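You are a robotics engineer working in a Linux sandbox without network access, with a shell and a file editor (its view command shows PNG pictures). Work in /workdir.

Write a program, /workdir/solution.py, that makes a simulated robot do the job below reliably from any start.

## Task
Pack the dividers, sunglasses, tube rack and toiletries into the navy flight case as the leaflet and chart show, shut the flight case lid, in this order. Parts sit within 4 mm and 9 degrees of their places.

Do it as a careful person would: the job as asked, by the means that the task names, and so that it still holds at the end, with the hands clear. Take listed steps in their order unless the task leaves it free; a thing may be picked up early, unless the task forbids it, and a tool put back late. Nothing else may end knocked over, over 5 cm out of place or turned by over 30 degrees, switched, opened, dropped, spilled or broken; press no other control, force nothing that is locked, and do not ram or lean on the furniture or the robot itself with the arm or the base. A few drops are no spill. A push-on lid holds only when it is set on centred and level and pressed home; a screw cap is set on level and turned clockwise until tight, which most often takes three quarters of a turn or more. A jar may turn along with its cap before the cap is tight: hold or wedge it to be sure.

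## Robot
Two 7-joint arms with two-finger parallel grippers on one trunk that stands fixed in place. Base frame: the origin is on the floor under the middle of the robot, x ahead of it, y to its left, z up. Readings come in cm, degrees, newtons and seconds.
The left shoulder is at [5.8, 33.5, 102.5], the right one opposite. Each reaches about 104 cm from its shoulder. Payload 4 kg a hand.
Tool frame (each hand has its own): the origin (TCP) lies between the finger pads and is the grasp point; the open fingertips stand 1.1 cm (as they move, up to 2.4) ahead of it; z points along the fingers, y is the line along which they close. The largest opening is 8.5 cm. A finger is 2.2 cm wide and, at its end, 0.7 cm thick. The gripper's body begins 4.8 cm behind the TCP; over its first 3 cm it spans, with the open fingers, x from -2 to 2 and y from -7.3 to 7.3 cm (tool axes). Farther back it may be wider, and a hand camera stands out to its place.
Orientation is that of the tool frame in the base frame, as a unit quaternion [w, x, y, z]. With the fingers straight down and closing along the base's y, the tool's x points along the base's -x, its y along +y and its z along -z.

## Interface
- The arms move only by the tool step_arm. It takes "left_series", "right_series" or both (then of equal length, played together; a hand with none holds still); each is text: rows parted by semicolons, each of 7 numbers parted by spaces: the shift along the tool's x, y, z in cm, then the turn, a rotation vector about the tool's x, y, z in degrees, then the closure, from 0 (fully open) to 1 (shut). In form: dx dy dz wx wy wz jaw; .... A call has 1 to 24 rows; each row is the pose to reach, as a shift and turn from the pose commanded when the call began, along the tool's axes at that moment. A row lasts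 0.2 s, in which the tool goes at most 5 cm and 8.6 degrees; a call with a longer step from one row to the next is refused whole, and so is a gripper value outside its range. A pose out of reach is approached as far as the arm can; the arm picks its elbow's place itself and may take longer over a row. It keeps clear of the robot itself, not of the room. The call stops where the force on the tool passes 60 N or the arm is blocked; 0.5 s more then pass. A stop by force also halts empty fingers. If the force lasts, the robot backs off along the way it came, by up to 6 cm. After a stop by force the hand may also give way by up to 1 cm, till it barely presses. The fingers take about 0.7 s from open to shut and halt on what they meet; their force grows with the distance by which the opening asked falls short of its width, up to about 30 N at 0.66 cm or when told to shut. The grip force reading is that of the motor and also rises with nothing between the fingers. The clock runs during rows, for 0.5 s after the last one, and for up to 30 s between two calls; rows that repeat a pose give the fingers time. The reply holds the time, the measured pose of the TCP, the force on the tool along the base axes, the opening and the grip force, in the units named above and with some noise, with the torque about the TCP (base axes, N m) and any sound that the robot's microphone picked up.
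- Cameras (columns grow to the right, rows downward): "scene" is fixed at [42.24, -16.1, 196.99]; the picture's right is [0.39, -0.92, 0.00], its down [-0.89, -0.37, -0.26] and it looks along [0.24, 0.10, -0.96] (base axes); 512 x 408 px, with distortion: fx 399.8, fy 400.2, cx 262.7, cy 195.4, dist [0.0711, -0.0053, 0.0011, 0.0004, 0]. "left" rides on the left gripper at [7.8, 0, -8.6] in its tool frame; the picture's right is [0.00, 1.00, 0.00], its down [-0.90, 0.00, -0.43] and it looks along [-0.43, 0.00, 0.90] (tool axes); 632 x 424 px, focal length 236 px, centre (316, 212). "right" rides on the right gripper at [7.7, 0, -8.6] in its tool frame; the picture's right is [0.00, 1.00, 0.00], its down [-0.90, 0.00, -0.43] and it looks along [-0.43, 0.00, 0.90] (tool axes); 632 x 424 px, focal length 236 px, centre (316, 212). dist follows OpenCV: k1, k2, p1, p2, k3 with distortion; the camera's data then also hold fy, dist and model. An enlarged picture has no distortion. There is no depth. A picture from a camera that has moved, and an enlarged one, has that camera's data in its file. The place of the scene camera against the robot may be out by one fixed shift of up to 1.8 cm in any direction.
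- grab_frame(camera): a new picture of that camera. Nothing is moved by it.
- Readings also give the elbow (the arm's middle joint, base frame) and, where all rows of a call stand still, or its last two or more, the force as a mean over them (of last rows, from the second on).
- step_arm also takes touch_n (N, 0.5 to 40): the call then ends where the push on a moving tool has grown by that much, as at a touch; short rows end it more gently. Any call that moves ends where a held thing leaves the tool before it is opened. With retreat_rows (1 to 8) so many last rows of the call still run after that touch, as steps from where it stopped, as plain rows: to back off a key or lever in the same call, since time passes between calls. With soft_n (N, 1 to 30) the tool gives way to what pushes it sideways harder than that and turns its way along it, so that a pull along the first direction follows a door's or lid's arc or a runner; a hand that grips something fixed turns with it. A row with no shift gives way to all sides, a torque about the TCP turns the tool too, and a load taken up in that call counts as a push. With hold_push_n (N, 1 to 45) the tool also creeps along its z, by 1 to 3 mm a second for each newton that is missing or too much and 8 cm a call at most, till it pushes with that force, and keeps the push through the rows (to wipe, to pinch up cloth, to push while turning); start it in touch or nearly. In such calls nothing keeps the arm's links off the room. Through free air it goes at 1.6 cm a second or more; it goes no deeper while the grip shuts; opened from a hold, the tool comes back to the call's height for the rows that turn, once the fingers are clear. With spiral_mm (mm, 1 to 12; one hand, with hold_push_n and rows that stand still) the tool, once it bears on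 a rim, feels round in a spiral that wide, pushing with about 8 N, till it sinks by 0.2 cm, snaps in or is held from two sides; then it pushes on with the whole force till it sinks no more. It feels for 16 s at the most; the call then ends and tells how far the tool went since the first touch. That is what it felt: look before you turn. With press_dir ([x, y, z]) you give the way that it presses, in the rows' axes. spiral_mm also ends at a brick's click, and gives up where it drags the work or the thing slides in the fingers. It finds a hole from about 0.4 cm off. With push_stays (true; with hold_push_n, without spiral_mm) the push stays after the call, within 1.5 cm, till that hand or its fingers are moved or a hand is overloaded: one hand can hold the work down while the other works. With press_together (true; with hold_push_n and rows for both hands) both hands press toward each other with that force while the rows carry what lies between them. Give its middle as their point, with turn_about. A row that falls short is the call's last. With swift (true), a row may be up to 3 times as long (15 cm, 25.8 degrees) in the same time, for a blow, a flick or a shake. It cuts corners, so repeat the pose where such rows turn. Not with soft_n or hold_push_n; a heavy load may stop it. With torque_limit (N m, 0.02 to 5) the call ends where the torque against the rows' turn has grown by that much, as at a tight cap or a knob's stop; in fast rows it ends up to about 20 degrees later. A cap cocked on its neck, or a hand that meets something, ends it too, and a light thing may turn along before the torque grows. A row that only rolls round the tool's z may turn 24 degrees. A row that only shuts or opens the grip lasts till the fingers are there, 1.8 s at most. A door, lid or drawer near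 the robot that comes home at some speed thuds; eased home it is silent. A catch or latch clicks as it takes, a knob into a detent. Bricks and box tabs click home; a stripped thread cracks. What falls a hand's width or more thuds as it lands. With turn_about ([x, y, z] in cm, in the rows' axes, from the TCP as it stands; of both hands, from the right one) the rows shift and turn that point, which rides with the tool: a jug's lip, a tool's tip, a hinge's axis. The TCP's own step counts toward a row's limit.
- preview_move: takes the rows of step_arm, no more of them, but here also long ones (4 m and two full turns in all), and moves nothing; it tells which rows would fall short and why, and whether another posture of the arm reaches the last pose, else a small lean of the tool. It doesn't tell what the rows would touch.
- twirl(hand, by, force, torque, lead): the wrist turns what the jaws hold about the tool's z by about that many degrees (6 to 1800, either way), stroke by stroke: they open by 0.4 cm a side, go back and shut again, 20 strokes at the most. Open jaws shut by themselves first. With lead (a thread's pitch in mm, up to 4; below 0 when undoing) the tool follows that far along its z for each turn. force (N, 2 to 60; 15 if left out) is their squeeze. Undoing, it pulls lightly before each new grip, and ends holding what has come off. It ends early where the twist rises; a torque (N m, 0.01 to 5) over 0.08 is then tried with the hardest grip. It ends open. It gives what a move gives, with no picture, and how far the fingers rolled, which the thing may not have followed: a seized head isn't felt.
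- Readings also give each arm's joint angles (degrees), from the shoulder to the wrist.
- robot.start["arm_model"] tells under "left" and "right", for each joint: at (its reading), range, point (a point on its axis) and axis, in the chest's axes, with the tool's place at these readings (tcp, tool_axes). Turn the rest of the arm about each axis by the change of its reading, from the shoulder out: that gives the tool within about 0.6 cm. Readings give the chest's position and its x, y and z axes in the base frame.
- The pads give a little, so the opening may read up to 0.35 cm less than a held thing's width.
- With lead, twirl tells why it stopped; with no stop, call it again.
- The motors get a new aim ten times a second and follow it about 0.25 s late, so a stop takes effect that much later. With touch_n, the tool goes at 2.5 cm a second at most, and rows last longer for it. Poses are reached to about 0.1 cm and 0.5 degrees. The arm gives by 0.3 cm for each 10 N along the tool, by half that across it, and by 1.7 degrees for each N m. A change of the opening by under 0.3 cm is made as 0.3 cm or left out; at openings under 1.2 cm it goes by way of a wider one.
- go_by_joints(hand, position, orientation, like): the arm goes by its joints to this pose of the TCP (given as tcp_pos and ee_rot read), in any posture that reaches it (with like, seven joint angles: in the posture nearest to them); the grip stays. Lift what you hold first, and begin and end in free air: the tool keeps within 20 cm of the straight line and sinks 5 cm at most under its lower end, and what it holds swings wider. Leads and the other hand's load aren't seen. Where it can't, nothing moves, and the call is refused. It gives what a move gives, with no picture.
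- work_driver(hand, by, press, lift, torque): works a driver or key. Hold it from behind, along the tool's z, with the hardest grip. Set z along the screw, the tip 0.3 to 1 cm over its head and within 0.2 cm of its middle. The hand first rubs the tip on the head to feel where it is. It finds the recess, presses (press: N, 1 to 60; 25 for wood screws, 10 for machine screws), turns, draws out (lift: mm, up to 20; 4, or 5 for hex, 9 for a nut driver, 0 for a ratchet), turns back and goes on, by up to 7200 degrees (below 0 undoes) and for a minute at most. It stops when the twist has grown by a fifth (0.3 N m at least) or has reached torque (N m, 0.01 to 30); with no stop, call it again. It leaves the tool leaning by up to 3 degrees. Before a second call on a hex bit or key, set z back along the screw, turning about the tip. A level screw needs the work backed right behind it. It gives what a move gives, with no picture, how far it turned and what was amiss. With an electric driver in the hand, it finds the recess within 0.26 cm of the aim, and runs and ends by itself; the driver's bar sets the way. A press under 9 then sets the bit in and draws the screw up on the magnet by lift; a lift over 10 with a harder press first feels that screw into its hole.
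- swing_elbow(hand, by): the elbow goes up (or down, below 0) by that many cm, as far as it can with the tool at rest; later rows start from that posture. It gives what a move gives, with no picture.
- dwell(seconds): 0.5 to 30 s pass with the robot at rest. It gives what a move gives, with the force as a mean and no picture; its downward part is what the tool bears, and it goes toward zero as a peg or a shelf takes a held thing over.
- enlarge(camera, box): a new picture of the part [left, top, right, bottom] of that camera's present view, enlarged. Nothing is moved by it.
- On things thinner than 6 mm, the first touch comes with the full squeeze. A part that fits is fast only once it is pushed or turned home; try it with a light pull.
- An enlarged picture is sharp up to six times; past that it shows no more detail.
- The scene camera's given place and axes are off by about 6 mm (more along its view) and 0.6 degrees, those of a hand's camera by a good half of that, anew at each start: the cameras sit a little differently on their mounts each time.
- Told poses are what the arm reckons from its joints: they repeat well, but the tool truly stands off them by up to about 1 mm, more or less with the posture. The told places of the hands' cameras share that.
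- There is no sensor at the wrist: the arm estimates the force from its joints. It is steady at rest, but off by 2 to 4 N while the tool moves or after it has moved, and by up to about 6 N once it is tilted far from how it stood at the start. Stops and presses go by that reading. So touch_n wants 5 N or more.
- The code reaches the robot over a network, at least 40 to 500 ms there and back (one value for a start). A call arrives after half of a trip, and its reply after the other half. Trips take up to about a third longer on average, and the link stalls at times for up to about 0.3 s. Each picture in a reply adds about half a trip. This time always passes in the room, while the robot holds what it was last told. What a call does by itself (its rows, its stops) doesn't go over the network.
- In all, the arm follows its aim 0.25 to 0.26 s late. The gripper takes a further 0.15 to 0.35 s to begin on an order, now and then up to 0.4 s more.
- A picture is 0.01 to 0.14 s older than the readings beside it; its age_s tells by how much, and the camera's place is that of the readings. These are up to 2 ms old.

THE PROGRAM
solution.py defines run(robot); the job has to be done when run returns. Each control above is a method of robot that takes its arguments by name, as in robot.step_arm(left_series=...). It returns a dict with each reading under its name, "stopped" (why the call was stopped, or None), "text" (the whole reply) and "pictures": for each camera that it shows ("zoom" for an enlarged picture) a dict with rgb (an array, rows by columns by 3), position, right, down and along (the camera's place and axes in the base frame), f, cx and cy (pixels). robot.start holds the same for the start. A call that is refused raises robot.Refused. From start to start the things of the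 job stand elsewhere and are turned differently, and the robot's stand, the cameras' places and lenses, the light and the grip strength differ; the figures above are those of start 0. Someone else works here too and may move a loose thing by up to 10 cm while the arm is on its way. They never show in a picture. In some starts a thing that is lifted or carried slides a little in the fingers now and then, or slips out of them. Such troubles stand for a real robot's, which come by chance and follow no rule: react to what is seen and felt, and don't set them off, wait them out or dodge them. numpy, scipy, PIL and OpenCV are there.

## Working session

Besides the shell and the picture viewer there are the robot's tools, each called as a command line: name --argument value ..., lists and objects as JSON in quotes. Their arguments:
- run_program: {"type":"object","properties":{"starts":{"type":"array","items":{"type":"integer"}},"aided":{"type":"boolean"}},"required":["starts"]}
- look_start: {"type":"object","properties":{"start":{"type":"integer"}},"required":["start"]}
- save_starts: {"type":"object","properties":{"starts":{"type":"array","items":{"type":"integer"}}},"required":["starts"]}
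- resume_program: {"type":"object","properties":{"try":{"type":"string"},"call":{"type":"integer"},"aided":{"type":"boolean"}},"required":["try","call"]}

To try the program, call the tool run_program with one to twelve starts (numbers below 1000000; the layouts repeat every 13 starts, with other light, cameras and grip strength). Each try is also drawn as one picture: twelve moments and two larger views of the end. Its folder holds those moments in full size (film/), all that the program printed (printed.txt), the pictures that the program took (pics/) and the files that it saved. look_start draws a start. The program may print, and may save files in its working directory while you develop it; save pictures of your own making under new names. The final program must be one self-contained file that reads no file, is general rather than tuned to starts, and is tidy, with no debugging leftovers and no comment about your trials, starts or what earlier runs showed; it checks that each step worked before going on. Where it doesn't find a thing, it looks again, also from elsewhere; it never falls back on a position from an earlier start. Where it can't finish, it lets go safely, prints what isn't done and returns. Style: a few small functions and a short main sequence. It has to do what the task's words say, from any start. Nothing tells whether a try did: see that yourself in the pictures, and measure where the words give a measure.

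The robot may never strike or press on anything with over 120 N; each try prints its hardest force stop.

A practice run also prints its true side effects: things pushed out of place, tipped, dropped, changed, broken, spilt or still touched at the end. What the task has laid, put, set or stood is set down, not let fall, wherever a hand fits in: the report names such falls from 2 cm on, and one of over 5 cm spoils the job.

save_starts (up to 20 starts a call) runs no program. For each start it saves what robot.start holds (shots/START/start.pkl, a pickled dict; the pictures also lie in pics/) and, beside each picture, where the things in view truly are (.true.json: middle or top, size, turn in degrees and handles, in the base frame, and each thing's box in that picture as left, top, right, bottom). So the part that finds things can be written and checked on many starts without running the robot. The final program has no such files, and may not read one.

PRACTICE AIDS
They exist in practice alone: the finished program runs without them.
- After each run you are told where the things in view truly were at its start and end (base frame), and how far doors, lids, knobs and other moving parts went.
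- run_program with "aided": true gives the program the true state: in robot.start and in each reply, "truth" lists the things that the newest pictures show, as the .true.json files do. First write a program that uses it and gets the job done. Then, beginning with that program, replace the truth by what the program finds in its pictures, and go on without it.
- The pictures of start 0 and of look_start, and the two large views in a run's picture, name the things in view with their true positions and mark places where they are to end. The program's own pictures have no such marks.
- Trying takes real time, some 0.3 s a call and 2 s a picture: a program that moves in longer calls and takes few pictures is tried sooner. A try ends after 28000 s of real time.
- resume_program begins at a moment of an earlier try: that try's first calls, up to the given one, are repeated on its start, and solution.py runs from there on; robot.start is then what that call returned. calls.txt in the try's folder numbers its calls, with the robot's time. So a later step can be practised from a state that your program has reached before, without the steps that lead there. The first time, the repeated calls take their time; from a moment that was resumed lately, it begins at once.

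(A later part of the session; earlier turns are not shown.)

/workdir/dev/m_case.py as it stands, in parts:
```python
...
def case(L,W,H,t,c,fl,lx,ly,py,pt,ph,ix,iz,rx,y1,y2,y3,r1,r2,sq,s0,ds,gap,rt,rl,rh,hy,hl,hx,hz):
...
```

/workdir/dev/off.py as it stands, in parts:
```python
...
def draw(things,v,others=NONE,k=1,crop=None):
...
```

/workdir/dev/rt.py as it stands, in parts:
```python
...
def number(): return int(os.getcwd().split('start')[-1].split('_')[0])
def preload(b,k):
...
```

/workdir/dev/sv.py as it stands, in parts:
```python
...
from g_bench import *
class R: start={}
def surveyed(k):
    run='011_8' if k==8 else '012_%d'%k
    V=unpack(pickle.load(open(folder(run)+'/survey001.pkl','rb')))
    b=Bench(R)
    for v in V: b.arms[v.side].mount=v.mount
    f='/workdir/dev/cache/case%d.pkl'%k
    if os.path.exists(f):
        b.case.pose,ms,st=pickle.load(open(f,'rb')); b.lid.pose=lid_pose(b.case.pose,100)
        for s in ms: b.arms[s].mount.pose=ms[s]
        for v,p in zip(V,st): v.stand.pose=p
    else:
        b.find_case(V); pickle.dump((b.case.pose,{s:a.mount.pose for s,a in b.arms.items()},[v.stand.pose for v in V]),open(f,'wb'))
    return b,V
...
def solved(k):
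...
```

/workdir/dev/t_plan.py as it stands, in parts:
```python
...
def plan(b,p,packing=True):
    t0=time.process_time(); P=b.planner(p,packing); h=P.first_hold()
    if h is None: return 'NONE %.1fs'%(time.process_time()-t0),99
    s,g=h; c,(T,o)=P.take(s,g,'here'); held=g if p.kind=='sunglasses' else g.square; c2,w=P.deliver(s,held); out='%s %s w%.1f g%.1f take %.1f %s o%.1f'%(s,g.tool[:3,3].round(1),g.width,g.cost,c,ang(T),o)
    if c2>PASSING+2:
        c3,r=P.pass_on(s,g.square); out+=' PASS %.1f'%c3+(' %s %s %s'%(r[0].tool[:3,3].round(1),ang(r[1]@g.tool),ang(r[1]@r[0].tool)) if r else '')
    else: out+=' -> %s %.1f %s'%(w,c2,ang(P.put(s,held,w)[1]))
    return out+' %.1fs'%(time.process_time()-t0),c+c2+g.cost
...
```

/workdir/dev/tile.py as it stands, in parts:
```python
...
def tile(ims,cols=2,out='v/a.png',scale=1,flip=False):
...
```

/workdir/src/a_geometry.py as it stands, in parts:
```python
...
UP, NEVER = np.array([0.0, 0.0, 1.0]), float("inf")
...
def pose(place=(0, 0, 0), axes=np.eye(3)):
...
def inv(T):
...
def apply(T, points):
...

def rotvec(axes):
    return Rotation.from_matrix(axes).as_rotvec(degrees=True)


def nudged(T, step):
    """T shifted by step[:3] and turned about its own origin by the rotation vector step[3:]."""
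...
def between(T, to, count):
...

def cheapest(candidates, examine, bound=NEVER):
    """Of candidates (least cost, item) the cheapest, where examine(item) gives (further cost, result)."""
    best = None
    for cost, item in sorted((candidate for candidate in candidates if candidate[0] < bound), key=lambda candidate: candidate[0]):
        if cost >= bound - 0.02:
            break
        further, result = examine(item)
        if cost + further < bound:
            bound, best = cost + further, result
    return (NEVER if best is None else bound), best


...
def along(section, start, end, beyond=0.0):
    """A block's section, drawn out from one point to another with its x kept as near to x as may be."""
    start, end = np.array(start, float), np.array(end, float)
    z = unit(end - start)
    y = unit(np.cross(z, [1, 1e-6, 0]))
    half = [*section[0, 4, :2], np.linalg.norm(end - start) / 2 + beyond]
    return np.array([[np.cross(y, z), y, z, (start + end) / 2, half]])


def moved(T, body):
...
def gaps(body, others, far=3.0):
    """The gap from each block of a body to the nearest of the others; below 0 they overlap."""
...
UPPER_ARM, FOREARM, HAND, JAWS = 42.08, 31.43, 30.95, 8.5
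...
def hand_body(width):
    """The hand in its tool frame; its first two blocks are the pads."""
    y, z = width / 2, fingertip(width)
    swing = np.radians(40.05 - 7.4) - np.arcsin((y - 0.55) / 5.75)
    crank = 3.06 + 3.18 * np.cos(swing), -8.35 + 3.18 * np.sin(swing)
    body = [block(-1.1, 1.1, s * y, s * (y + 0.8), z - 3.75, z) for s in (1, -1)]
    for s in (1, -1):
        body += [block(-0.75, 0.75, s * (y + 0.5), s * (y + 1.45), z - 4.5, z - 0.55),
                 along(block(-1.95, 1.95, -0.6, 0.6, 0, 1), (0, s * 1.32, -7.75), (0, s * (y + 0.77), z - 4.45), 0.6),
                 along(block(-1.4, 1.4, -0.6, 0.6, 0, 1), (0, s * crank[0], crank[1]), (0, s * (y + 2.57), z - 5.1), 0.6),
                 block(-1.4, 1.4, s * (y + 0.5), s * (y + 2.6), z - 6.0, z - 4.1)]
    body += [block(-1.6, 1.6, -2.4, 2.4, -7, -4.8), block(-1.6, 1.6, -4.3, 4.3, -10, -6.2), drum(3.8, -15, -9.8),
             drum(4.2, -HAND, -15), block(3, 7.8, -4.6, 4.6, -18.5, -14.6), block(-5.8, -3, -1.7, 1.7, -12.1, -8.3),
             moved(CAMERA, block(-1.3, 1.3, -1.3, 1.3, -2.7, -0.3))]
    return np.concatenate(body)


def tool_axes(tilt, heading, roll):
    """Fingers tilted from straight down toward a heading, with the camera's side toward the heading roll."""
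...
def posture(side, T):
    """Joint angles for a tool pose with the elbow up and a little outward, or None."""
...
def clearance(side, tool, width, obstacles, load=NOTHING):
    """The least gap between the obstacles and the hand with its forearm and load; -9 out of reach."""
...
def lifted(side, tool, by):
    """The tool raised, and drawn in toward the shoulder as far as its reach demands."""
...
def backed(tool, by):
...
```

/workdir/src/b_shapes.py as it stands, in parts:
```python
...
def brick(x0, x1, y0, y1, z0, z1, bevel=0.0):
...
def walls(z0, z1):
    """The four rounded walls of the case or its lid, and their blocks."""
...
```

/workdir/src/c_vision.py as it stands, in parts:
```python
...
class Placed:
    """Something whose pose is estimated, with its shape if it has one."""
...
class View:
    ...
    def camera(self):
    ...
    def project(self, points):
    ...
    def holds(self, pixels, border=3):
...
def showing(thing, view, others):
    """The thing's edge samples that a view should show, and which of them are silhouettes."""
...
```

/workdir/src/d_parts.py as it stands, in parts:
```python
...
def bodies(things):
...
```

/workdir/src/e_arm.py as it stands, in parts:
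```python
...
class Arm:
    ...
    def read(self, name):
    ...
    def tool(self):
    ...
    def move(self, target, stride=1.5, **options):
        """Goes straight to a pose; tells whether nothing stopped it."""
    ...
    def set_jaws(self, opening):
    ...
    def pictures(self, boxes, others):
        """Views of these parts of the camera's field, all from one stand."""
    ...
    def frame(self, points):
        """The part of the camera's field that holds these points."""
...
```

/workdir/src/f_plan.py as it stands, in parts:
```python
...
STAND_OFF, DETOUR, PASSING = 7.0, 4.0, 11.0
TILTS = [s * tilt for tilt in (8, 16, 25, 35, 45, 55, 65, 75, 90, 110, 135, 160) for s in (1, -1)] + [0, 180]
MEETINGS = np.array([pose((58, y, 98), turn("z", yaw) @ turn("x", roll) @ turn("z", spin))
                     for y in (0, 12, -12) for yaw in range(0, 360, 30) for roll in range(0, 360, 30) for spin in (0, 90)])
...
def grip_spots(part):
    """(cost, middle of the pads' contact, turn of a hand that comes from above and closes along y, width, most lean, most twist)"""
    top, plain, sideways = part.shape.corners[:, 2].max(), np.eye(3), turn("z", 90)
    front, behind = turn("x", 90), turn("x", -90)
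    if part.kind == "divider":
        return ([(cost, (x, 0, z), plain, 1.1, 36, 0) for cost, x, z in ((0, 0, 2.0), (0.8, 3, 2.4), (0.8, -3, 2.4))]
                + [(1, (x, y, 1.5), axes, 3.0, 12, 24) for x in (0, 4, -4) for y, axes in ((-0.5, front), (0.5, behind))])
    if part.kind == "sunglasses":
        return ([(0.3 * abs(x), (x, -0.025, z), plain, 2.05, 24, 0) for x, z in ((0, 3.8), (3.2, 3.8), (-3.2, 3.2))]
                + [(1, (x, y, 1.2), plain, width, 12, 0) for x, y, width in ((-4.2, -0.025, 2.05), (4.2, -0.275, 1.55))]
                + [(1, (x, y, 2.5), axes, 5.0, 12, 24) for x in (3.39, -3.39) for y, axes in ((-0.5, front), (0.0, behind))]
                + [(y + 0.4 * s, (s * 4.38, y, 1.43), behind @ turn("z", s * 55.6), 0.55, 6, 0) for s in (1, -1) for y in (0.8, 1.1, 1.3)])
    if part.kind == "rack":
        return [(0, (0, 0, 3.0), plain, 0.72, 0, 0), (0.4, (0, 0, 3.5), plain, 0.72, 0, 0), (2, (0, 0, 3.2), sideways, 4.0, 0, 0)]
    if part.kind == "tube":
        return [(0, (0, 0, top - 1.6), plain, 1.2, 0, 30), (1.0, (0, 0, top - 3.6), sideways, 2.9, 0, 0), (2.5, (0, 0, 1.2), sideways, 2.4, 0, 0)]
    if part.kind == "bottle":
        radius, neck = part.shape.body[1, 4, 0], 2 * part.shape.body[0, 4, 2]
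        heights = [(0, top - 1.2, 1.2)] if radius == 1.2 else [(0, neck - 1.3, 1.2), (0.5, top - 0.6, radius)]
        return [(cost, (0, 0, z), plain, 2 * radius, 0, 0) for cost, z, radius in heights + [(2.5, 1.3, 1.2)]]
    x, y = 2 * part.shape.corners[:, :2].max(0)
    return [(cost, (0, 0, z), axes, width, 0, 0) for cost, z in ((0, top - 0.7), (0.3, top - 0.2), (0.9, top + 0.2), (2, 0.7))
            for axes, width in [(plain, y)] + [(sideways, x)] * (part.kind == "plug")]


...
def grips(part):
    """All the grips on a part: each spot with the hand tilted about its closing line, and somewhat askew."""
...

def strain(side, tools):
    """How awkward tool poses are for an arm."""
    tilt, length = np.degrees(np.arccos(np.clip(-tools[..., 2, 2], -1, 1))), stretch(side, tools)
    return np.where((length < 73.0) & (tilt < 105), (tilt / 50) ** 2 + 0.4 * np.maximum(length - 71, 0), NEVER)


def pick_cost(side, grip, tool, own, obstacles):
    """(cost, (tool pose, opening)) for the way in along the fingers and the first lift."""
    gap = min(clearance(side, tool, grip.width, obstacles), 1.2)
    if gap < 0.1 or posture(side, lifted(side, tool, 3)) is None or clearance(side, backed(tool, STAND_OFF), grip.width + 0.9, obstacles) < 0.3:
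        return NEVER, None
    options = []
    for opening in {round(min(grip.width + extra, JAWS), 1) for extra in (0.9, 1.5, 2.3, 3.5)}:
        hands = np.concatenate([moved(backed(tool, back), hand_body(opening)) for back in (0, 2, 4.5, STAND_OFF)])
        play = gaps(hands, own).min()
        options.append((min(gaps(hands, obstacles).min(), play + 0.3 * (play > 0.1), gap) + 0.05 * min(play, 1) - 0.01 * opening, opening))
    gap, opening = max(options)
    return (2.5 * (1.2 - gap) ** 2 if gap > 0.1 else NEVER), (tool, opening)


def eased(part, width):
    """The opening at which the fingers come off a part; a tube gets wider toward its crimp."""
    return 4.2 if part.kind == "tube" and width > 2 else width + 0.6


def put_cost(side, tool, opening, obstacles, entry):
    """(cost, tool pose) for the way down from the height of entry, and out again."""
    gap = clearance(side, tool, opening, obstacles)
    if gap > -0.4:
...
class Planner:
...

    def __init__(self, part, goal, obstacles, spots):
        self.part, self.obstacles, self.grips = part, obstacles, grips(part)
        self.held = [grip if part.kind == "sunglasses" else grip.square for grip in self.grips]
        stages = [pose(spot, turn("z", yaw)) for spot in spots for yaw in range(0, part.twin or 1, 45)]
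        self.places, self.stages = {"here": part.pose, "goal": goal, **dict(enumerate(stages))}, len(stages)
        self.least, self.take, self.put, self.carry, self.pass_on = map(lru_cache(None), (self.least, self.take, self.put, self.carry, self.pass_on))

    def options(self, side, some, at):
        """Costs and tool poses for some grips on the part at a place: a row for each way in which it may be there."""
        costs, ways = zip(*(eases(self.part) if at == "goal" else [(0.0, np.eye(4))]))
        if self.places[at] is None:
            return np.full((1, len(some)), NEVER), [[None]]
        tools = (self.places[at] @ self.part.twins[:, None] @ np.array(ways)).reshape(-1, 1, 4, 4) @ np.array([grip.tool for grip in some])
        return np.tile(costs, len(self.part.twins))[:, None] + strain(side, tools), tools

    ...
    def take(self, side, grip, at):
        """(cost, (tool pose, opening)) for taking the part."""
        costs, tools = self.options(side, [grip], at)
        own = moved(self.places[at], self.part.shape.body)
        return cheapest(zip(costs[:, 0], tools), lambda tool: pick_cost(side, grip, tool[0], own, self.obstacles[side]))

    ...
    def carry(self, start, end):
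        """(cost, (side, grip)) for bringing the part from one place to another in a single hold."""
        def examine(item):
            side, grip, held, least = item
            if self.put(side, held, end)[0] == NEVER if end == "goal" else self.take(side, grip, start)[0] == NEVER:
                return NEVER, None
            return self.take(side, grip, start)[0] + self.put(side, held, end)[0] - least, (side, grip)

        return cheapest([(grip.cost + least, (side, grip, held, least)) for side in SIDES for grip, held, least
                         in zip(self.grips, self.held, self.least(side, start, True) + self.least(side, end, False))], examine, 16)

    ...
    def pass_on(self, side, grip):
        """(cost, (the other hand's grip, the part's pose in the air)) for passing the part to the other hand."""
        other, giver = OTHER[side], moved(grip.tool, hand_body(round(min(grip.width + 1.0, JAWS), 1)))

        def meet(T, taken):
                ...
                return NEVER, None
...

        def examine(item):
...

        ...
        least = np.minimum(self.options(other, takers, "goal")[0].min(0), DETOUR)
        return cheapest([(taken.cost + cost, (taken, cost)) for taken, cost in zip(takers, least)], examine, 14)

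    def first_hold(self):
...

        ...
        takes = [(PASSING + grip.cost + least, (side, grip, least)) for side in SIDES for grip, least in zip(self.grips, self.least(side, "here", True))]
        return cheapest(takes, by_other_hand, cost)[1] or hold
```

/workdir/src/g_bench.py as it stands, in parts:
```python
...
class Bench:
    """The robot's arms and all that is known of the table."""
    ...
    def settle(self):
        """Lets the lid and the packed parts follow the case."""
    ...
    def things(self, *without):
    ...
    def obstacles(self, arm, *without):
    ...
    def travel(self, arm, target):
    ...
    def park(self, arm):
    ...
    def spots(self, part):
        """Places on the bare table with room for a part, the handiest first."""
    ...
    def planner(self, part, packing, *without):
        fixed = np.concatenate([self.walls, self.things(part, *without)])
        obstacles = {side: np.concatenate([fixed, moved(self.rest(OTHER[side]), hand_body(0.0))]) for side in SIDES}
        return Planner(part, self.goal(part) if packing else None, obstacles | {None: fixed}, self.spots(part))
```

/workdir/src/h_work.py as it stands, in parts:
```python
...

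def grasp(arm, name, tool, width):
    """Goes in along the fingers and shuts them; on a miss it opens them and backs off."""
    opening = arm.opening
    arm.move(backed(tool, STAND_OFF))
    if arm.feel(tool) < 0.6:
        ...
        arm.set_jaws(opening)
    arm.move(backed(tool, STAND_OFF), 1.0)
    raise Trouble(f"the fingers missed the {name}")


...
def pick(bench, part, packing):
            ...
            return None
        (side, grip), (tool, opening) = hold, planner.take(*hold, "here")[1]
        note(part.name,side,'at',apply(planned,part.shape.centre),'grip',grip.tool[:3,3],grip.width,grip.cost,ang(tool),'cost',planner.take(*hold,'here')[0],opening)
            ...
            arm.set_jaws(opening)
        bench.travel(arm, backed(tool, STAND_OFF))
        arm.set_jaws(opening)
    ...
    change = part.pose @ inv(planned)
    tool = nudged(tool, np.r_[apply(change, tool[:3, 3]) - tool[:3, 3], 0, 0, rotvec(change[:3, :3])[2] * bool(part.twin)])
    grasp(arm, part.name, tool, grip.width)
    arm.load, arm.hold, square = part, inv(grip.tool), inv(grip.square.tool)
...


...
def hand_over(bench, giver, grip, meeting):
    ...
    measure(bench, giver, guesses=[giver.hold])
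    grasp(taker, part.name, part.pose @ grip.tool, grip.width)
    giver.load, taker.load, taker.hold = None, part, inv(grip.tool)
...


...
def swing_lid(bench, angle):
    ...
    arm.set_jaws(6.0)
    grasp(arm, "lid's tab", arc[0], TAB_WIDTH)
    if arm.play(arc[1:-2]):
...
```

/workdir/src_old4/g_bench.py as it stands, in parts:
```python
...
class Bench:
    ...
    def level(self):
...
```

```bash
cd /workdir/dev; export OMP_NUM_THREADS=1 OPENBLAS_NUM_THREADS=1; cat > t_why.py <<'E'
from t_plan import *
def why(k,i,lid=100,n=6):
    b=Bench(R); preload(b,k); b.lid_angle=lid
    b.packed=b.parts[:i]; b.settle(); p=b.parts[i]; P=b.planner(p,True)
    print(k,p.name,apply(p.pose,p.shape.centre),'x',p.pose[:3,0],'y',p.pose[:3,1],'z',p.pose[:3,2],'case',b.case.pose[:3,3],'spots',np.array(b.spots(p))[:,:2].round().tolist())
    names={'table':b.walls[:1],'high':b.walls[1:2],'tray':b.walls[2:],'boards':b.boards,'case':b.case.body,'lid':b.lid.body,**{q.name+str(j):q.body for j,q in enumerate(b.parts) if q is not p}}
    res=[]
    for s in SIDES:
        C,T=P.options(s,P.grips,'here')
        for a,j in np.argwhere(C<NEVER):
            g=P.grips[j]; t=T[a,j]; c=clearance(s,t,g.width,P.obstacles[s]); res.append((c,s,g,t))
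    print(' reachable',len(res),'posture',sum(r[0]>-9 for r in res),'clear',sum(r[0]>.1 for r in res))
    for c,s,g,t in sorted(res,key=lambda r:-min(r[0],1)+.05*r[2].cost)[:n]:
        o=round(g.width+.9,1); hands=np.concatenate([moved(backed(t,k),hand_body(o)) for k in (0,2,4.5,7)])
        print('  ',s,g.tool[:3,3],g.width,'%.1f'%g.cost,ang(t),'c %.2f'%c,'lift',posture(s,lifted(s,t,3)) is not None,'off %.1f'%clearance(s,backed(t,7),o,P.obstacles[s]),'own %.2f'%gaps(hands,p.body).min(),min((round(float(gaps(hands,B).min()),2),n) for n,B in names.items() if len(B)),'take %.1f'%P.take(s,g,'here')[0])
    return b,p,P
if __name__=='__main__':
    why(3,5); why(3,6,56); why(6,3); why(12,10)
E
python t_why.py | cut -c1-230
```

```text
3 yellow sunglasses [85.17 26.45 75.59] x [ 0.08 -1.    0.02] y [-0.5  -0.06 -0.86] z [ 0.86  0.06 -0.51] case [68.    0.   73.92] spots [[64.0, 49.0], [72.0, 49.0], [74.0, -48.0], [89.0, -22.0], [79.0, 54.0]]
 reachable 764 posture 643 clear 9
   left [ 4.2  -0.28 -0.35] 1.55 1.0 t59 h3 r94 c 0.10 lift True off 2.3 own 0.47 (-0.35, 'tray') take inf
   left [ 4.2  -0.28 -0.35] 1.55 1.0 t59 h3 r-85 c 0.10 lift True off 2.3 own 0.47 (-0.35, 'tray') take inf
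   left [ 4.73 -0.43 -0.24] 1.55 2.5 t55 h28 r-69 c 0.10 lift True off 2.1 own 0.34 (-0.33, 'tray') take inf
   left [ 4.2  -0.44 -0.34] 1.55 2.5 t53 h3 r94 c 0.10 lift True off 2.3 own 0.37 (-0.35, 'tray') take inf
   left [ 4.2  -0.44 -0.34] 1.55 2.5 t53 h3 r-85 c 0.10 lift True off 2.3 own 0.37 (-0.35, 'tray') take inf
   left [ 3.67 -0.43 -0.24] 1.55 2.5 t56 h-20 r77 c 0.10 lift True off 2.3 own 0.34 (-0.35, 'tray') take inf
3 tube rack [94.63 -3.11 75.93] x [-0.77  0.63  0.  ] y [-0.63 -0.77 -0.  ] z [-0. -0.  1.] case [68.    0.   73.92] spots [[68.0, 51.0], [76.0, 51.0], [77.0, -51.0], [60.0, 52.0], [85.0, -52.0]]
 reachable 24 posture 24 clear 1
   right [-0.   -1.12  3.98] 4.0 2.0 t55 h50 r50 c 0.41 lift True off -0.8 own 0.36 (-0.8, 'lid') take inf
   right [0.   1.24 3.78] 4.0 2.0 t65 h50 r-129 c -1.43 lift True off -2.3 own 0.38 (-2.32, 'lid') take inf
   right [-0.   -1.24  3.78] 4.0 2.0 t65 h50 r50 c -1.43 lift True off -2.3 own 0.38 (-2.32, 'lid') take inf
   right [-0.   -1.32  3.55] 4.0 2.0 t75 h50 r50 c -1.66 lift True off -2.8 own 0.44 (-2.82, 'lid') take inf
   right [0.   1.12 3.98] 4.0 2.0 t55 h50 r-129 c -1.79 lift True off -0.8 own 0.36 (-1.79, 'lid') take inf
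   right [0.   1.32 3.55] 4.0 2.0 t75 h50 r-129 c -3.47 lift True off -2.8 own 0.44 (-3.47, 'table') take inf
6 white sunglasses [76.14 31.75 77.19] x [-0.13 -0.99 -0.  ] y [ 0.99 -0.13  0.02] z [-0.02 -0.    1.  ] case [67.98  4.96 74.01] spots [[72.0, 52.0], [59.0, -46.0], [80.0, 52.0], [79.0, -50.0], [87.0, -29.0]]
 reachable 3356 posture 3039 clear 39
   left [ 0.65 -0.03  5.19] 2.05 0.0 t25 h79 r-96 c 0.10 lift True off 2.3 own 0.42 (-0.35, 'green sunglasses4') take inf
   left [ 0.65 -0.03  5.19] 2.05 0.0 t25 h79 r83 c 0.10 lift True off 2.3 own 0.42 (-0.35, 'green sunglasses4') take inf
   left [ 0.88 -0.03  5.05] 2.05 0.0 t35 h80 r83 c 0.10 lift True off 2.1 own 0.42 (-0.35, 'green sunglasses4') take inf
   left [ 0.88 -0.03  5.05] 2.05 0.0 t35 h80 r-96 c 0.10 lift True off 2.1 own 0.42 (-0.35, 'green sunglasses4') take inf
   left [ 1.08 -0.03  4.88] 2.05 0.0 t45 h81 r83 c 0.10 lift True off 0.1 own 0.42 (-0.35, 'green sunglasses4') take inf
   left [ 1.08 -0.03  4.88] 2.05 0.0 t45 h81 r-96 c 0.10 lift True off 0.1 own 0.42 (-0.35, 'green sunglasses4') take inf
12 face wash [ 92.16 -18.24  77.94] x [-0.55  0.84 -0.  ] y [-0.84 -0.55 -0.  ] z [-0.  0.  1.] case [67.98 -5.01 73.89] spots [[62.0, 39.0], [70.0, 40.0], [53.0, -5.0], [53.0, 4.0], [65.0, 47.0]]
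 reachable 46 posture 46 clear 0
   right [-0.   -1.43  4.88] 2.9 1.0 t75 h33 r33 c -1.99 lift True off 0.4 own 0.29 (-2.24, 'lid') take inf
   right [0.   1.43 4.88] 2.9 1.0 t75 h33 r-146 c -2.12 lift True off -9.0 own 0.29 (-2.24, 'lid') take inf
   right [-0.   -1.37  1.84] 2.4 2.5 t65 h33 r33 c -2.08 lift True off 0.6 own 0.45 (-2.26, 'lid') take inf
   right [0.   0.87 2.44] 2.4 2.5 t35 h33 r-146 c -2.14 lift True off -1.3 own 0.09 (-3.09, 'lid') take inf
   right [-0.   -1.46  1.59] 2.4 2.5 t75 h33 r33 c -2.16 lift True off -0.4 own 0.45 (-1.88, 'table') take inf
   right [0.   1.34 5.13] 2.9 1.0 t65 h33 r-146 c -2.26 lift True off 0.1 own 0.15 (-2.48, 'lid') take inf
```

```bash
cd /workdir/dev; export OMP_NUM_THREADS=1 OPENBLAS_NUM_THREADS=1; sed -i 's/^class R: start={}/class R: start={**{s+"_tcp_pos":[46,32*v,102] for s,v in SIDES.items()},**{s+"_ee_rot":[0,0,1,0] for s in SIDES},"time":0}/; s/b.lid.pose=lid_pose(b.case.pose,100)/b.level=b.case.pose[2,3]; b.settle()/' sv.py; cat tile.py; cat > t_near.py <<'E'
from sv import *
ims=[]
for k,i in ((3,5),(6,3),(12,10)):
    b,V=solved(k); p=b.parts[i]; c=apply(p.pose,p.shape.centre); L=[]
    for v in V:
        q,z=v.project(c)
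        if v.holds(q,40) and z>0 and len(showing(p,v,b.things(p))[0])>20: L.append((z,v))
    L.sort(key=lambda a:a[0]); seen=set()
    for z,v in L:
        if id(v.stand) in seen or len(seen)==3: continue
        seen.add(id(v.stand)); t=Placed(p.pose,p.shape); r=p.shape.radius; p.shape.radius=9; im=draw([t],v,b.things(p),crop=400); p.shape.radius=r; ims.append(im)
tile(ims,3,'/workdir/v/a.png',1)
E
python t_near.py
```

```text
import cv2,numpy as np,sys
def tile(ims,cols=2,out='v/a.png',scale=1,flip=False):
    ims=[cv2.imread(i) if isinstance(i,str) else i for i in ims]
    if flip: ims=[i[::-1,::-1] for i in ims]
    if scale!=1: ims=[cv2.resize(np.ascontiguousarray(i),None,fx=scale,fy=scale,interpolation=cv2.INTER_AREA if scale<1 else cv2.INTER_CUBIC) for i in ims]
    h=max(i.shape[0] for i in ims);w=max(i.shape[1] for i in ims)
    rows=-(-len(ims)//cols); o=np.zeros((rows*h,cols*w,3),np.uint8)
    for k,i in enumerate(ims): o[k//cols*h:k//cols*h+i.shape[0],k%cols*w:k%cols*w+i.shape[1]]=i
    cv2.imwrite(out,o)
if __name__=='__main__':
    a=sys.argv[1:]; tile(a[4:],int(a[1]),a[0],float(a[2]),a[3]=='1')
```

View /workdir/v/a.png

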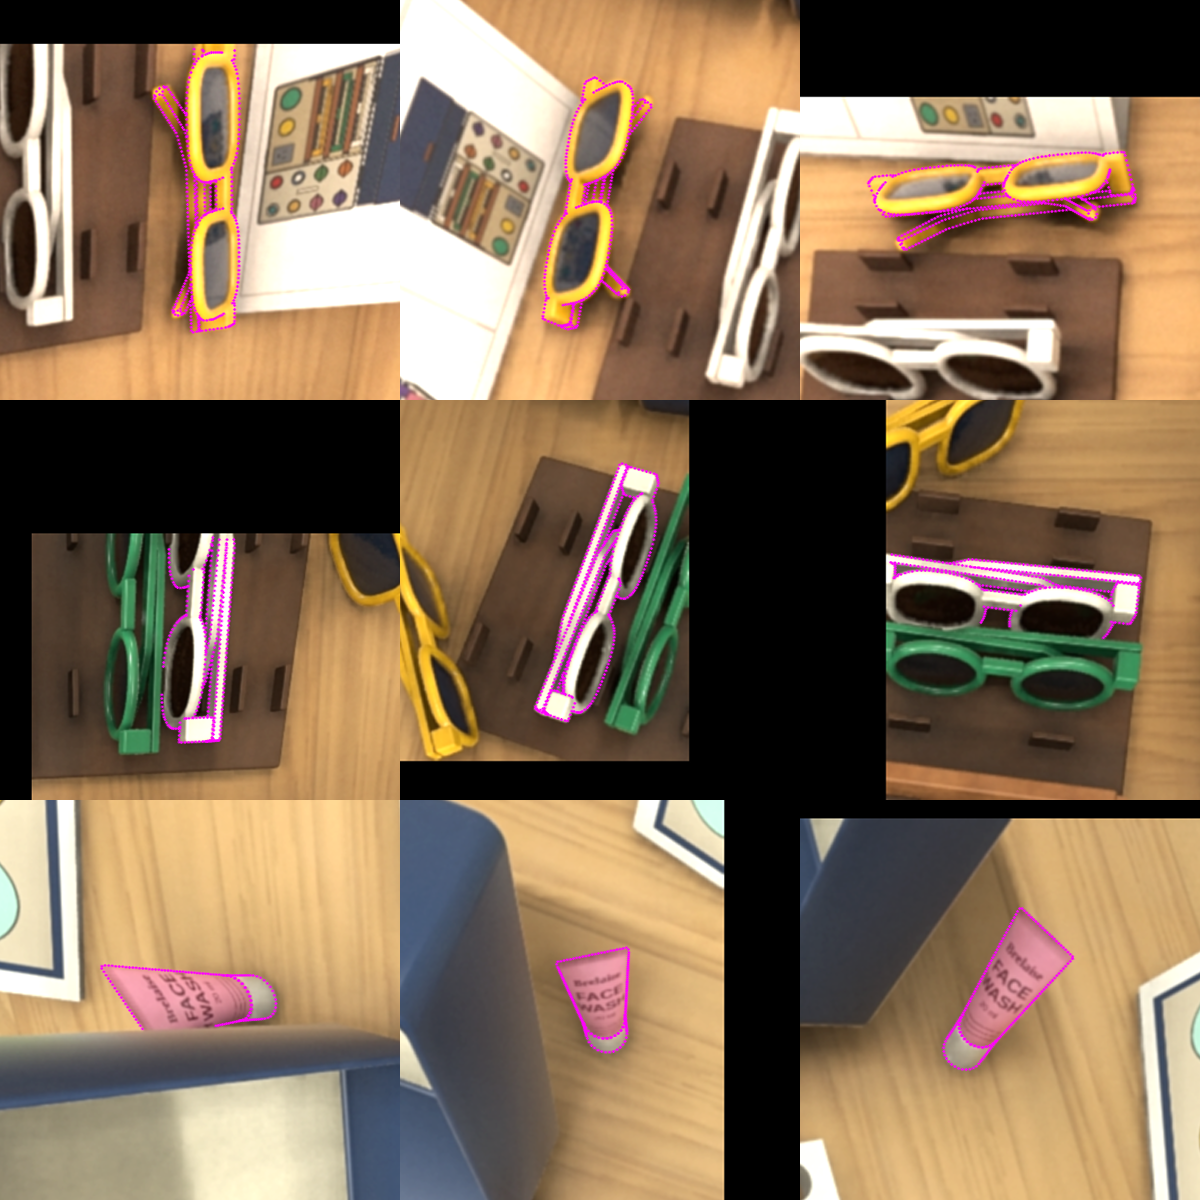

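```bash
cd /workdir; cat > solution.py <<'E'
import sys; sys.path.insert(0,'/workdir/dev')
from rt import *
def run(robot):
    b=Bench(robot); k=number()%13; preload(b,k); L,R=b.arms['left'],b.arms['right']
    b.park(R); b.park(L)
    L.set_jaws(3.0)
    b.travel(L,pose((58,10,104),tool_axes(0,0,90)))
    b.travel(R,pose((58,-10,98),tool_axes(90,90,90)))
    ims=[]
    for w in (3.0,):
        v=R.pictures([R.frame(apply(L.tool,brick(-3,3,-4,4,-6,3)))],NOTHING)[0]; im=cv2.resize(v.rgb[...,::-1],None,fx=2,fy=2,interpolation=cv2.INTER_CUBIC); im=(255*(im/255.)**.6).astype(np.uint8); raw=im.copy()
        for blk in hand_body(3.0)[[0,2,3,4,5]]:
            c=np.array(list(itertools.product((-1,1),repeat=3)))*blk[4]@blk[:3]+blk[3]; q=v.project(apply(L.tool,c))[0]*2
            cv2.polylines(im,[cv2.convexHull(q.astype(np.int32))],True,(0,0,255),1)
        cv2.imwrite('/workdir/v/a.png',im); print(L.read('width'),apply(inv(L.tool),v.camera[:3,3]))
E
```

```text
(no output)
```

run_program --starts '[0]'

```text
start 0: the program ran to its end; ended at 35 s after 14 calls; force stops 0; side effects: none; picture: runs/017_start0/film.png
truly, at the start (base frame, cm): tan divider middle [56.1, 32.4, 76.1], turned -92.0 degrees; tan divider middle [50.3, 33.3, 75.5], turned 104.0 degrees; tan divider middle [66.5, 32.1, 76.1], turned -92.0 degrees; folded white sunglasses middle [53.3, 14.0, 76.5], turned -99.0 degrees; folded green sunglasses middle [71.6, 31.9, 77.1], turned -92.0 degrees; folded yellow sunglasses middle [83.5, 36.2, 76.9], turned 163.0 degrees; cream tube rack middle [77.6, -18.7, 76.0], turned -95.0 degrees; sun cream tube middle [54.0, -35.3, 78.4], turned 4.0 degrees; night cream tube middle [56.6, -19.8, 78.1], turned 118.0 degrees; foot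 cream tube middle [93.1, -36.1, 78.4], turned -179.0 degrees; face wash tube middle [89.1, -31.1, 78.1], turned 69.0 degrees; hand gel bottle middle [61.6, -36.4, 77.7], turned 165.0 degrees; perfume roller middle [60.9, -30.3, 77.6], turned 24.0 degrees; lip balm stick middle [65.3, -17.6, 77.2], turned -99.0 degrees; eye drop bottle middle [70.4, -29.2, 77.0], turned -74.0 degrees; mint tin middle [62.7, -45.8, 75.3], turned -16.0 degrees
truly, at the end (base frame, cm): tan divider middle [56.1, 32.4, 76.1], turned -92.0 degrees; tan divider middle [50.3, 33.3, 75.5], turned 104.0 degrees; tan divider middle [66.5, 32.1, 76.1], turned -92.0 degrees; folded white sunglasses middle [53.3, 14.0, 76.5], turned -99.0 degrees; folded green sunglasses middle [71.6, 31.9, 77.1], turned -92.0 degrees; folded yellow sunglasses middle [83.5, 36.2, 76.9], turned 163.0 degrees; cream tube rack middle [77.6, -18.7, 76.0], turned -95.0 degrees; sun cream tube middle [54.0, -35.3, 78.4], turned 4.0 degrees; night cream tube middle [56.6, -19.8, 78.1], turned 118.0 degrees; foot cream tube middle [93.1, -36.1, 78.4], turned -179.0 degrees; face wash tube middle [89.1, -31.1, 78.1], turned 69.0 degrees; hand gel bottle middle [61.6, -36.4, 77.7], turned 165.0 degrees; perfume roller middle [60.9, -30.3, 77.6], turned 24.0 degrees; lip balm stick middle [65.3, -17.6, 77.2], turned -99.0 degrees; eye drop bottle middle [70.4, -29.2, 77.0], turned -74.0 degrees; mint tin middle [62.7, -45.8, 75.3], turned -16.0 degrees
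3.0 [-28.24  -0.14  -1.11]
```

View /workdir/v/a.png

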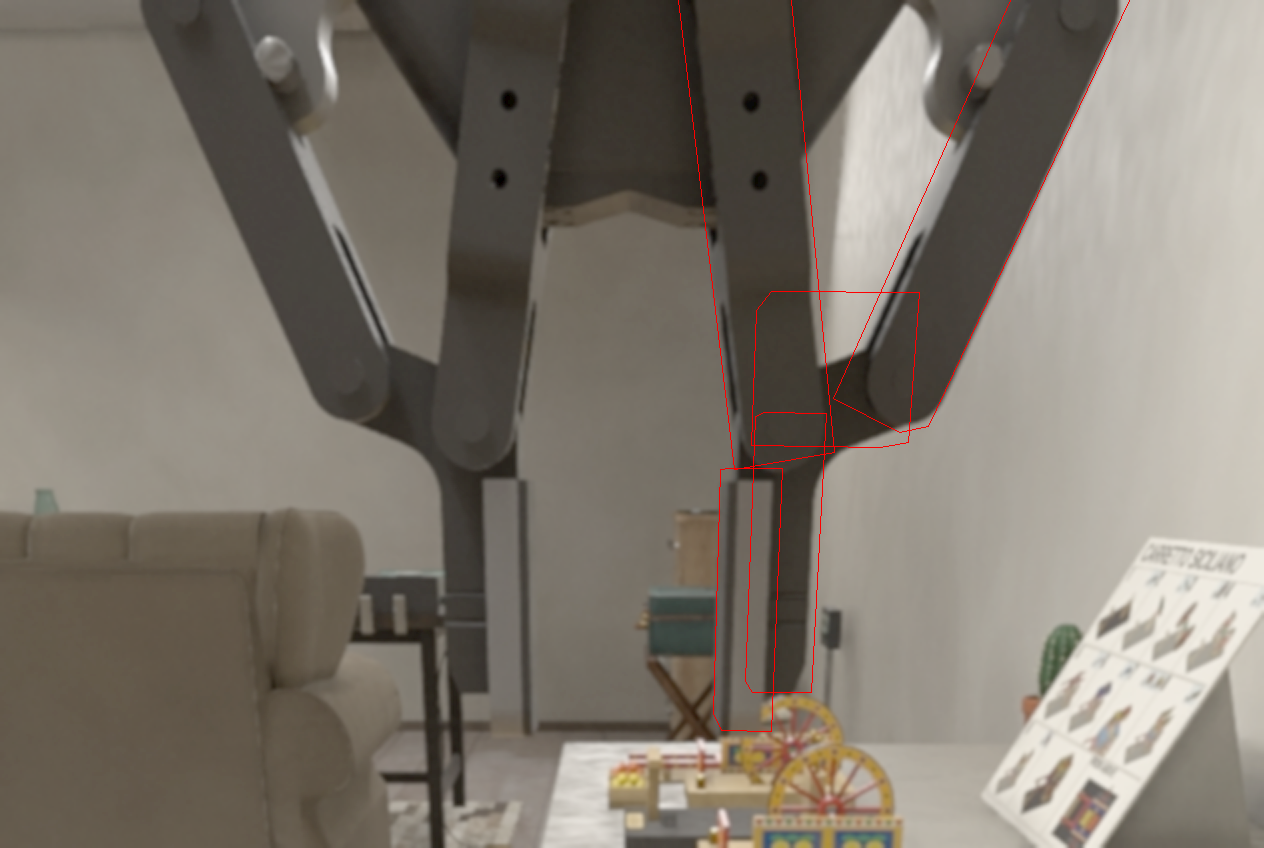

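```bash
cd /workdir/src; python - <<'E'
def sub(f,*pairs):
    s=open(f).read()
    for a,b in pairs:
        assert s.count(a)==1,(f,a,s.count(a)); s=s.replace(a,b)
    open(f,'w').write(s)
sub('a_geometry.py',('s * (y + 0.8), z - 3.75','s * (y + 0.73), z - 3.75'),('s * (y + 1.45), z - 4.5, z - 0.55','s * (y + 1.36), z - 4.5, z - 0.6'))
s=open('f_plan.py').read()
old=s[s.index('def pick_cost'):s.index('def eased')]
sub('f_plan.py',(old,'''def pick_cost(side, grip, tool, own, obstacles):
    """(cost, (where to start from, tool pose, opening)) for the way in, along the fingers or from above, and the first lift."""
    gap = min(clearance(side, tool, grip.width, obstacles), 1.2)
    if gap < 0.1 or gaps(moved(tool, hand_body(round(min(grip.width + 1.5, JAWS), 1))), own).min() < -0.3 or posture(side, lifted(side, tool, 3)) is None:
        return NEVER, None
    for start in (backed(tool, STAND_OFF), lifted(side, tool, STAND_OFF)):
        best = 0.1, None
        if clearance(side, start, grip.width + 0.9, obstacles) > 0.6:
            for opening in sorted({round(min(grip.width + extra, JAWS), 1) for extra in (0.6, 1.0, 1.5, 2.3, 3.2)}):
                hands = np.concatenate([moved(T, hand_body(opening)) for T in [tool] + between(tool, start, 3)])
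                play = gaps(hands, own).min()
                room = min(gaps(hands, obstacles).min(), play + 0.3 * (play > 0.1), gap) + 0.05 * min(play, 1)
                if room > best[0]:
                    best = room, (start, tool, opening)
                elif best[1] or room < -0.3:
                    break
        if best[1]:
            return 2.5 * (1.25 - best[0]) ** 2, best[1]
    return NEVER, None


'''),
('((0, 3.8), (3.2, 3.8), (-3.2, 3.2))]','((0, 3.8), (3.2, 3.8), (-3.2, 3.2))]\n                + [(1.6, (x, -0.025, 4.55), plain, 2.05, 24, 0) for x in (3.2, -3.2)]'),
('[(1, (x, y, 1.2), plain, width, 12, 0) for x, y, width in ((-4.2, -0.025, 2.05), (4.2, -0.275, 1.55))]','[(1, (x, -0.75, 0.9), plain, 0.6, 12, 0) for x in (2.5, -2.5)]'),
('''def strain(side, tools):
    """How awkward tool poses are for an arm."""
''','''def strain(side, tools, level=0.0):
    """How awkward tool poses are for an arm over a table at some level."""
    lowest = tools[..., 2, 3] + (tools[..., 2, :3] @ HAND_POINTS.T).min(-1)
'''),
('(length < 73.0) & (tilt < 105)','(length < 73.0) & (tilt < 105) & (lowest > level)'),
('MEETINGS = np','HAND_POINTS = np.vstack([brick(-1.4, 1.4, -4.2, 4.2, -10, -6.2), brick(-5.8, 7.8, -1.3, 1.3, -10, -9), brick(-3, 3, -3, 3, -HAND, -10)])\nMEETINGS = np'),
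('+ strain(side, tools), tools','+ strain(side, tools, self.level), tools'),
('''def __init__(self, part, goal, obstacles, spots):
        self.part, self.obstacles, self.grips = part, obstacles, grips(part)''','''def __init__(self, part, goal, obstacles, level, spots):
        self.part, self.obstacles, self.level, self.grips = part, obstacles, level, grips(part)'''),
('(cost, (tool pose, opening)) for taking','(cost, (where to start from, tool pose, opening)) for taking'))
sub('g_bench.py',('''        fixed = np.concatenate([self.walls, self.things(part, *without)])
''','''        """A planner for a part, which may brush past the sunglasses and dividers that stand loose beside it."""
        soft = [other for other in self.to_pack if other.kind in ("divider", "sunglasses") and other not in (part, *without)]
        slim = bodies(soft)
        slim[:, 4, 1] = np.maximum(slim[:, 4, 1] - 0.25, 0.05)
        fixed = np.concatenate([self.walls, self.things(part, *soft, *without), slim])
'''),('{None: fixed}, self.spots','{None: fixed}, self.level, self.spots'))
sub('h_work.py',('''def grasp(arm, name, tool, width):
    """Goes in along the fingers and shuts them; on a miss it opens them and backs off."""
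    opening = arm.opening
    arm.move(backed(tool, STAND_OFF))''','''def grasp(arm, name, start, tool, width):
    """Goes in from a start and shuts the fingers; on a miss it opens them and backs off."""
    opening = arm.opening
    arm.move(start)'''),('    arm.move(backed(tool, STAND_OFF), 1.0)\n    raise','    arm.move(start, 1.0)\n    raise'),
('(side, grip), (tool, opening) = hold','(side, grip), (start, tool, opening) = hold'),
('bench.travel(arm, backed(tool, STAND_OFF))','bench.travel(arm, start)'),
('''    tool = nudged(tool, np.r_[apply(change, tool[:3, 3]) - tool[:3, 3], 0, 0, rotvec(change[:3, :3])[2] * bool(part.twin)])
    grasp(arm, part.name, tool, grip.width)''','''    step = np.r_[apply(change, tool[:3, 3]) - tool[:3, 3], 0, 0, rotvec(change[:3, :3])[2] * bool(part.twin)]
    grasp(arm, part.name, nudged(tool, step) @ inv(tool) @ start, nudged(tool, step), grip.width)'''),
('grasp(taker, part.name, part.pose','grasp(taker, part.name, backed(part.pose @ grip.tool, STAND_OFF), part.pose'),
('"lid\'s tab", arc[0]','"lid\'s tab", backed(arc[0], STAND_OFF), arc[0]'))
sub('../dev/t_plan.py',('c,(T,o)=','c,(S,T,o)='))
E
cat > /workdir/dev/ed.py <<'E'
def sub(f,*pairs):
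    f=f if f.startswith('/') else '/workdir/src/'+f
    s=open(f).read()
    for a,b in pairs:
        assert s.count(a)==1,(f,a,s.count(a)); s=s.replace(a,b)
    open(f,'w').write(s)
def cut(f,a,b):
    s=open('/workdir/src/'+f).read(); i=s.index(a); return s[i:s.index(b,i)] if b else s[i:]
E
cd ../dev; export OMP_NUM_THREADS=1 OPENBLAS_NUM_THREADS=1; (timeout 550 python t_plan.py 6 2 3 4 6 10 12 > o1 2>&1 & timeout 550 python -m cProfile -s cumtime t_plan.py 6 1 > o2 2>&1; wait); cat o1 | cut -c1-200; head -40 o2 | cut -c1-150
```

```text
2 yellow sunglasses left [1.3 0.1 4.7] w2.0 g0.8 take 1.2 t50 h-47 r129 o5.2 -> 3 10.5 t55 h-40 r126 10.6s
2 plug right [0.  0.6 4.1] w4.0 g0.0 take 1.0 t24 h96 r-82 o7.2 -> 2 6.6 t25 h0 r180 2.6s
2 total 36s
3 yellow sunglasses left [ 3.  -0.8 -0.6] w0.6 g1.0 take 2.6 t61 h26 r111 o1.6 PASS 5.4 [-2.6 -0.   5.9] t70 h-90 r90 t65 h90 r90 49.0s
3 tube rack NONE 0.1s
   ajar right [-0.  -1.1  4. ] w4.0 g2.0 take 3.6 t55 h50 r50 o5.5 -> 9 5.2 t54 h-45 r-45 0.0s
3 total 71s
4 yellow sunglasses NONE 1.3s
   ajar NONE 1.1s
4 total 23s
6 white sunglasses left [-3.2 -0.2  6.1] w2.0 g2.4 take 3.0 t7 h-5 r82 o2.6 -> goal 1.2 t6 h0 r90 11.0s
6 total 37s
10 yellow sunglasses left [-0.4  0.4  5.2] w2.0 g2.2 take 0.6 t24 h7 r60 o5.2 -> 0 6.7 t23 h-47 r5 13.2s
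10 lip balm NONE 0.6s
   ajar right [-0.9  0.   6.4] w2.4 g0.0 take 1.3 t36 h20 r19 o4.7 -> 0 4.5 t35 h0 r0 0.1s
10 total 33s
12 yellow sunglasses left [-5.   2.4  0.5] w0.6 g0.9 take 1.9 t42 h4 r-173 o1.1 PASS 4.4 [ 0.  -0.   5.3] t71 h-65 r159 t59 h90 r0 25.8s
12 face wash NONE 0.1s
   ajar right [-0.  -0.8  5.7] w2.9 g1.0 take 0.5 t35 h33 r33 o6.1 -> 8 4.5 t35 h90 r90 0.1s
12 total 51s
1 yellow sunglasses left [-5.1  2.2  0.4] w0.6 g0.9 take 2.5 t56 h24 r27 o1.1 PASS 5.7 [ 0.9 -0.   5.1] t80 h-122 r-60 t65 h68 r151 96.3s
1 total 129s
         135962428 function calls (135903623 primitive calls) in 130.078 seconds

   Ordered by: cumulative time

   ncalls  tottime  percall  cumtime  percall filename:lineno(function)
    387/1    0.003    0.000  130.129  130.129 {built-in method builtins.exec}
        1    0.000    0.000  130.129  130.129 t_plan.py:1(<module>)
       18    0.005    0.000  129.458    7.192 t_plan.py:4(plan)
       18    0.084    0.005  128.871    7.159 f_plan.py:197(first_hold)
38632/117    0.159    0.000  127.748    1.092 a_geometry.py:87(cheapest)
       97    0.001    0.000   96.147    0.991 f_plan.py:199(by_other_hand)
       19    0.019    0.001   95.051    5.003 f_plan.py:174(pass_on)
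     3750    0.145    0.000   94.990    0.025 f_plan.py:184(examine)
    71895    0.687    0.000   94.721    0.001 a_geometry.py:248(clearance)
    34008    0.093    0.000   78.001    0.002 f_plan.py:141(put)
   168420   10.302    0.000   76.729    0.000 a_geometry.py:136(gaps)
    34201    0.061    0.000   74.109    0.002 f_plan.py:145(<lambda>)
    34201    0.093    0.000   74.036    0.002 f_plan.py:102(put_cost)
     2342    0.019    0.000   73.676    0.031 f_plan.py:169(deliver)
       73    0.527    0.007   60.258    0.825 f_plan.py:147(carry)
     2902    0.026    0.000   58.867    0.020 f_plan.py:149(examine)
     1804    0.043    0.000   56.266    0.031 f_plan.py:158(stage)
  1201338   16.041    0.000   48.401    0.000 numeric.py:1556(cross)
  3604194    7.697    0.000   28.849    0.000 numeric.py:1482(moveaxis)
     2190    0.015    0.000   27.865    0.013 f_plan.py:135(take)
     3046    0.007    0.000   27.540    0.009 f_plan.py:139(<lambda>)
     3046    0.222    0.000   27.533    0.009 f_plan.py:76(pick_cost)
    70462    1.750    0.000   22.634    0.000 a_geometry.py:205(arm_chain)
  7208407   11.225    0.000   17.692    0.000 numeric.py:1420(normalize_axis_tuple)
    78358    5.726    0.000   16.879    0.000 a_geometry.py:222(posture)
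     4961    0.008    0.000   15.875    0.003 f_plan.py:189(<lambda>)
     4961    0.053    0.000   15.867    0.003 f_plan.py:178(meet)
   141124    1.256    0.000   15.116    0.000 a_geometry.py:113(along)
  1625771    5.232    0.000   12.517    0.000 _linalg.py:2623(norm)
137594/132008    0.064    0.000   12.203    0.000 {built-in method builtins.min}
  2436123   10.083    0.000   10.083    0.000 {method 'reduce' of 'numpy.ufunc' objects}
   168420    0.081    0.000    9.582    0.000 einsumfunc.py:1057(einsum)
   168420    9.500    0.000    9.500    0.000 {built-in method numpy._core._multiarray_umath.c_einsum}
```

```bash
cd /workdir/dev; python - <<'E'
from ed import *
import re
sub('a_geometry.py',('''def rotvec(axes):''','''def cross(a, b):
    return a[..., [1, 2, 0]] * b[..., [2, 0, 1]] - a[..., [2, 0, 1]] * b[..., [1, 2, 0]]


def rotvec(axes):'''),('np.cross(z, [1, 1e-6, 0])','cross(z, np.array([1, 1e-6, 0]))'),
('def cheapest(candidates, examine, bound=NEVER):\n    """Of candidates (least cost, item) the cheapest, where','def cheapest(candidates, examine, bound=NEVER, slack=0.1):\n    """Of candidates (least cost, item) the cheapest within some slack, where'),('cost >= bound - 0.02','cost >= bound - slack * (best is not None)'))
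for f in ('a_geometry.py','c_vision.py'):
    s=open('/workdir/src/'+f).read().replace('np.cross(','cross('); open('/workdir/src/'+f,'w').write(s)
sub('f_plan.py',('min(grip.width + 1.5, JAWS), 1))), own).min() < -0.3','min(grip.width + 3.2, JAWS), 1))), own).min() < -0.5'),
('''                play = gaps(hands, own).min()
                room = min(gaps(hands, obstacles).min(), play + 0.3 * (play > 0.1), gap) + 0.05 * min(play, 1)
                if room > best[0]:
                    best = room, (start, tool, opening)
                elif best[1] or room < -0.3:
                    break
''','''                play, around = gaps(hands, own).min(), min(gaps(hands, obstacles).min(), gap)
                if around < best[0] - 0.05:
                    break
                room = min(around, play + 0.3 * (play > 0.1)) + 0.05 * min(play, 1)
                best = max(best, (room, (start, tool, opening)), key=lambda option: option[0])
'''),('0.6, 1.0, 1.5, 2.3, 3.2','0.6, 1.0, 1.5, 2.3, 3.5'),('grip.width + 3.2, JAWS','grip.width + 3.5, JAWS'),
('examine, 14)','examine, 14, 3)'),('examine, 16)','examine, 16, 0.4)'),('by_other_hand, cost)','by_other_hand, cost, 0.8)'))
E
export OMP_NUM_THREADS=1 OPENBLAS_NUM_THREADS=1; (timeout 550 python t_plan.py 6 2 3 4 6 10 12 > o1 2>&1 & timeout 550 python t_plan.py 6 0 1 5 7 8 9 11 > o2 2>&1; wait); cat o1 o2| cut -c1-200
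```

```text
2 yellow sunglasses left [1.3 0.1 4.7] w2.0 g0.8 take 1.2 t50 h-47 r129 o5.5 -> 3 10.5 t55 h-40 r126 8.4s
2 plug right [0.  0.6 4.1] w4.0 g0.0 take 1.0 t24 h96 r-82 o7.5 -> 2 6.6 t25 h0 r180 2.1s
2 total 26s
3 yellow sunglasses left [ 3.  -0.8 -0.6] w0.6 g1.0 take 2.6 t61 h26 r111 o1.6 PASS 5.4 [-2.6 -0.   5.9] t70 h-90 r90 t65 h90 r90 26.5s
3 tube rack NONE 0.1s
   ajar right [-0.  -1.1  4. ] w4.0 g2.0 take 3.6 t55 h50 r50 o5.5 -> 9 5.2 t54 h-45 r-45 0.0s
3 total 42s
4 yellow sunglasses left [ 2.8 -1.5  2.2] w5.0 g2.7 take 3.7 t34 h-55 r-55 o8.5 PASS 11.1 [-4.5 -0.   5.4] t70 h-119 r139 t4 h0 r0 9.7s
4 total 25s
6 white sunglasses left [-3.2 -0.2  6.1] w2.0 g2.4 take 3.0 t7 h-5 r82 o2.6 -> goal 1.3 t6 h0 r90 8.6s
6 total 27s
10 yellow sunglasses left [-0.4  0.4  5.2] w2.0 g2.2 take 0.6 t24 h7 r60 o5.5 -> 0 6.7 t23 h-47 r5 8.7s
10 lip balm NONE 0.4s
   ajar right [-0.9  0.   6.4] w2.4 g0.0 take 1.3 t36 h20 r19 o4.7 -> 0 4.5 t35 h0 r0 0.0s
10 total 22s
12 yellow sunglasses left [-5.   2.4  0.5] w0.6 g0.9 take 1.9 t42 h4 r-173 o1.1 PASS 4.4 [ 0.  -0.   5.3] t71 h-65 r159 t59 h90 r0 7.1s
12 face wash NONE 0.1s
   ajar right [-0.  -0.8  5.7] w2.9 g1.0 take 0.5 t35 h33 r33 o6.4 -> 8 4.5 t35 h90 r90 0.1s
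12 total 25s
0 total 14s
1 yellow sunglasses left [-5.1  2.2  0.4] w0.6 g0.9 take 2.5 t56 h24 r27 o1.1 PASS 5.7 [ 0.9 -0.   5.1] t80 h-122 r-60 t65 h68 r151 16.5s
1 total 33s
5 yellow sunglasses left [-0.2  0.3  5.3] w2.0 g1.5 take 0.3 t14 h32 r90 o5.5 -> goal 4.8 t14 h-145 r-88 1.8s
5 total 17s
7 yellow sunglasses left [-5.   2.4  0.5] w0.6 g0.9 take 1.9 t41 h2 r-177 o1.1 PASS 4.8 [ 0.6 -0.   5.2] t71 h-65 r159 t63 h118 r21 13.9s
7 total 33s
8 total 17s
9 total 17s
11 total 21s
```

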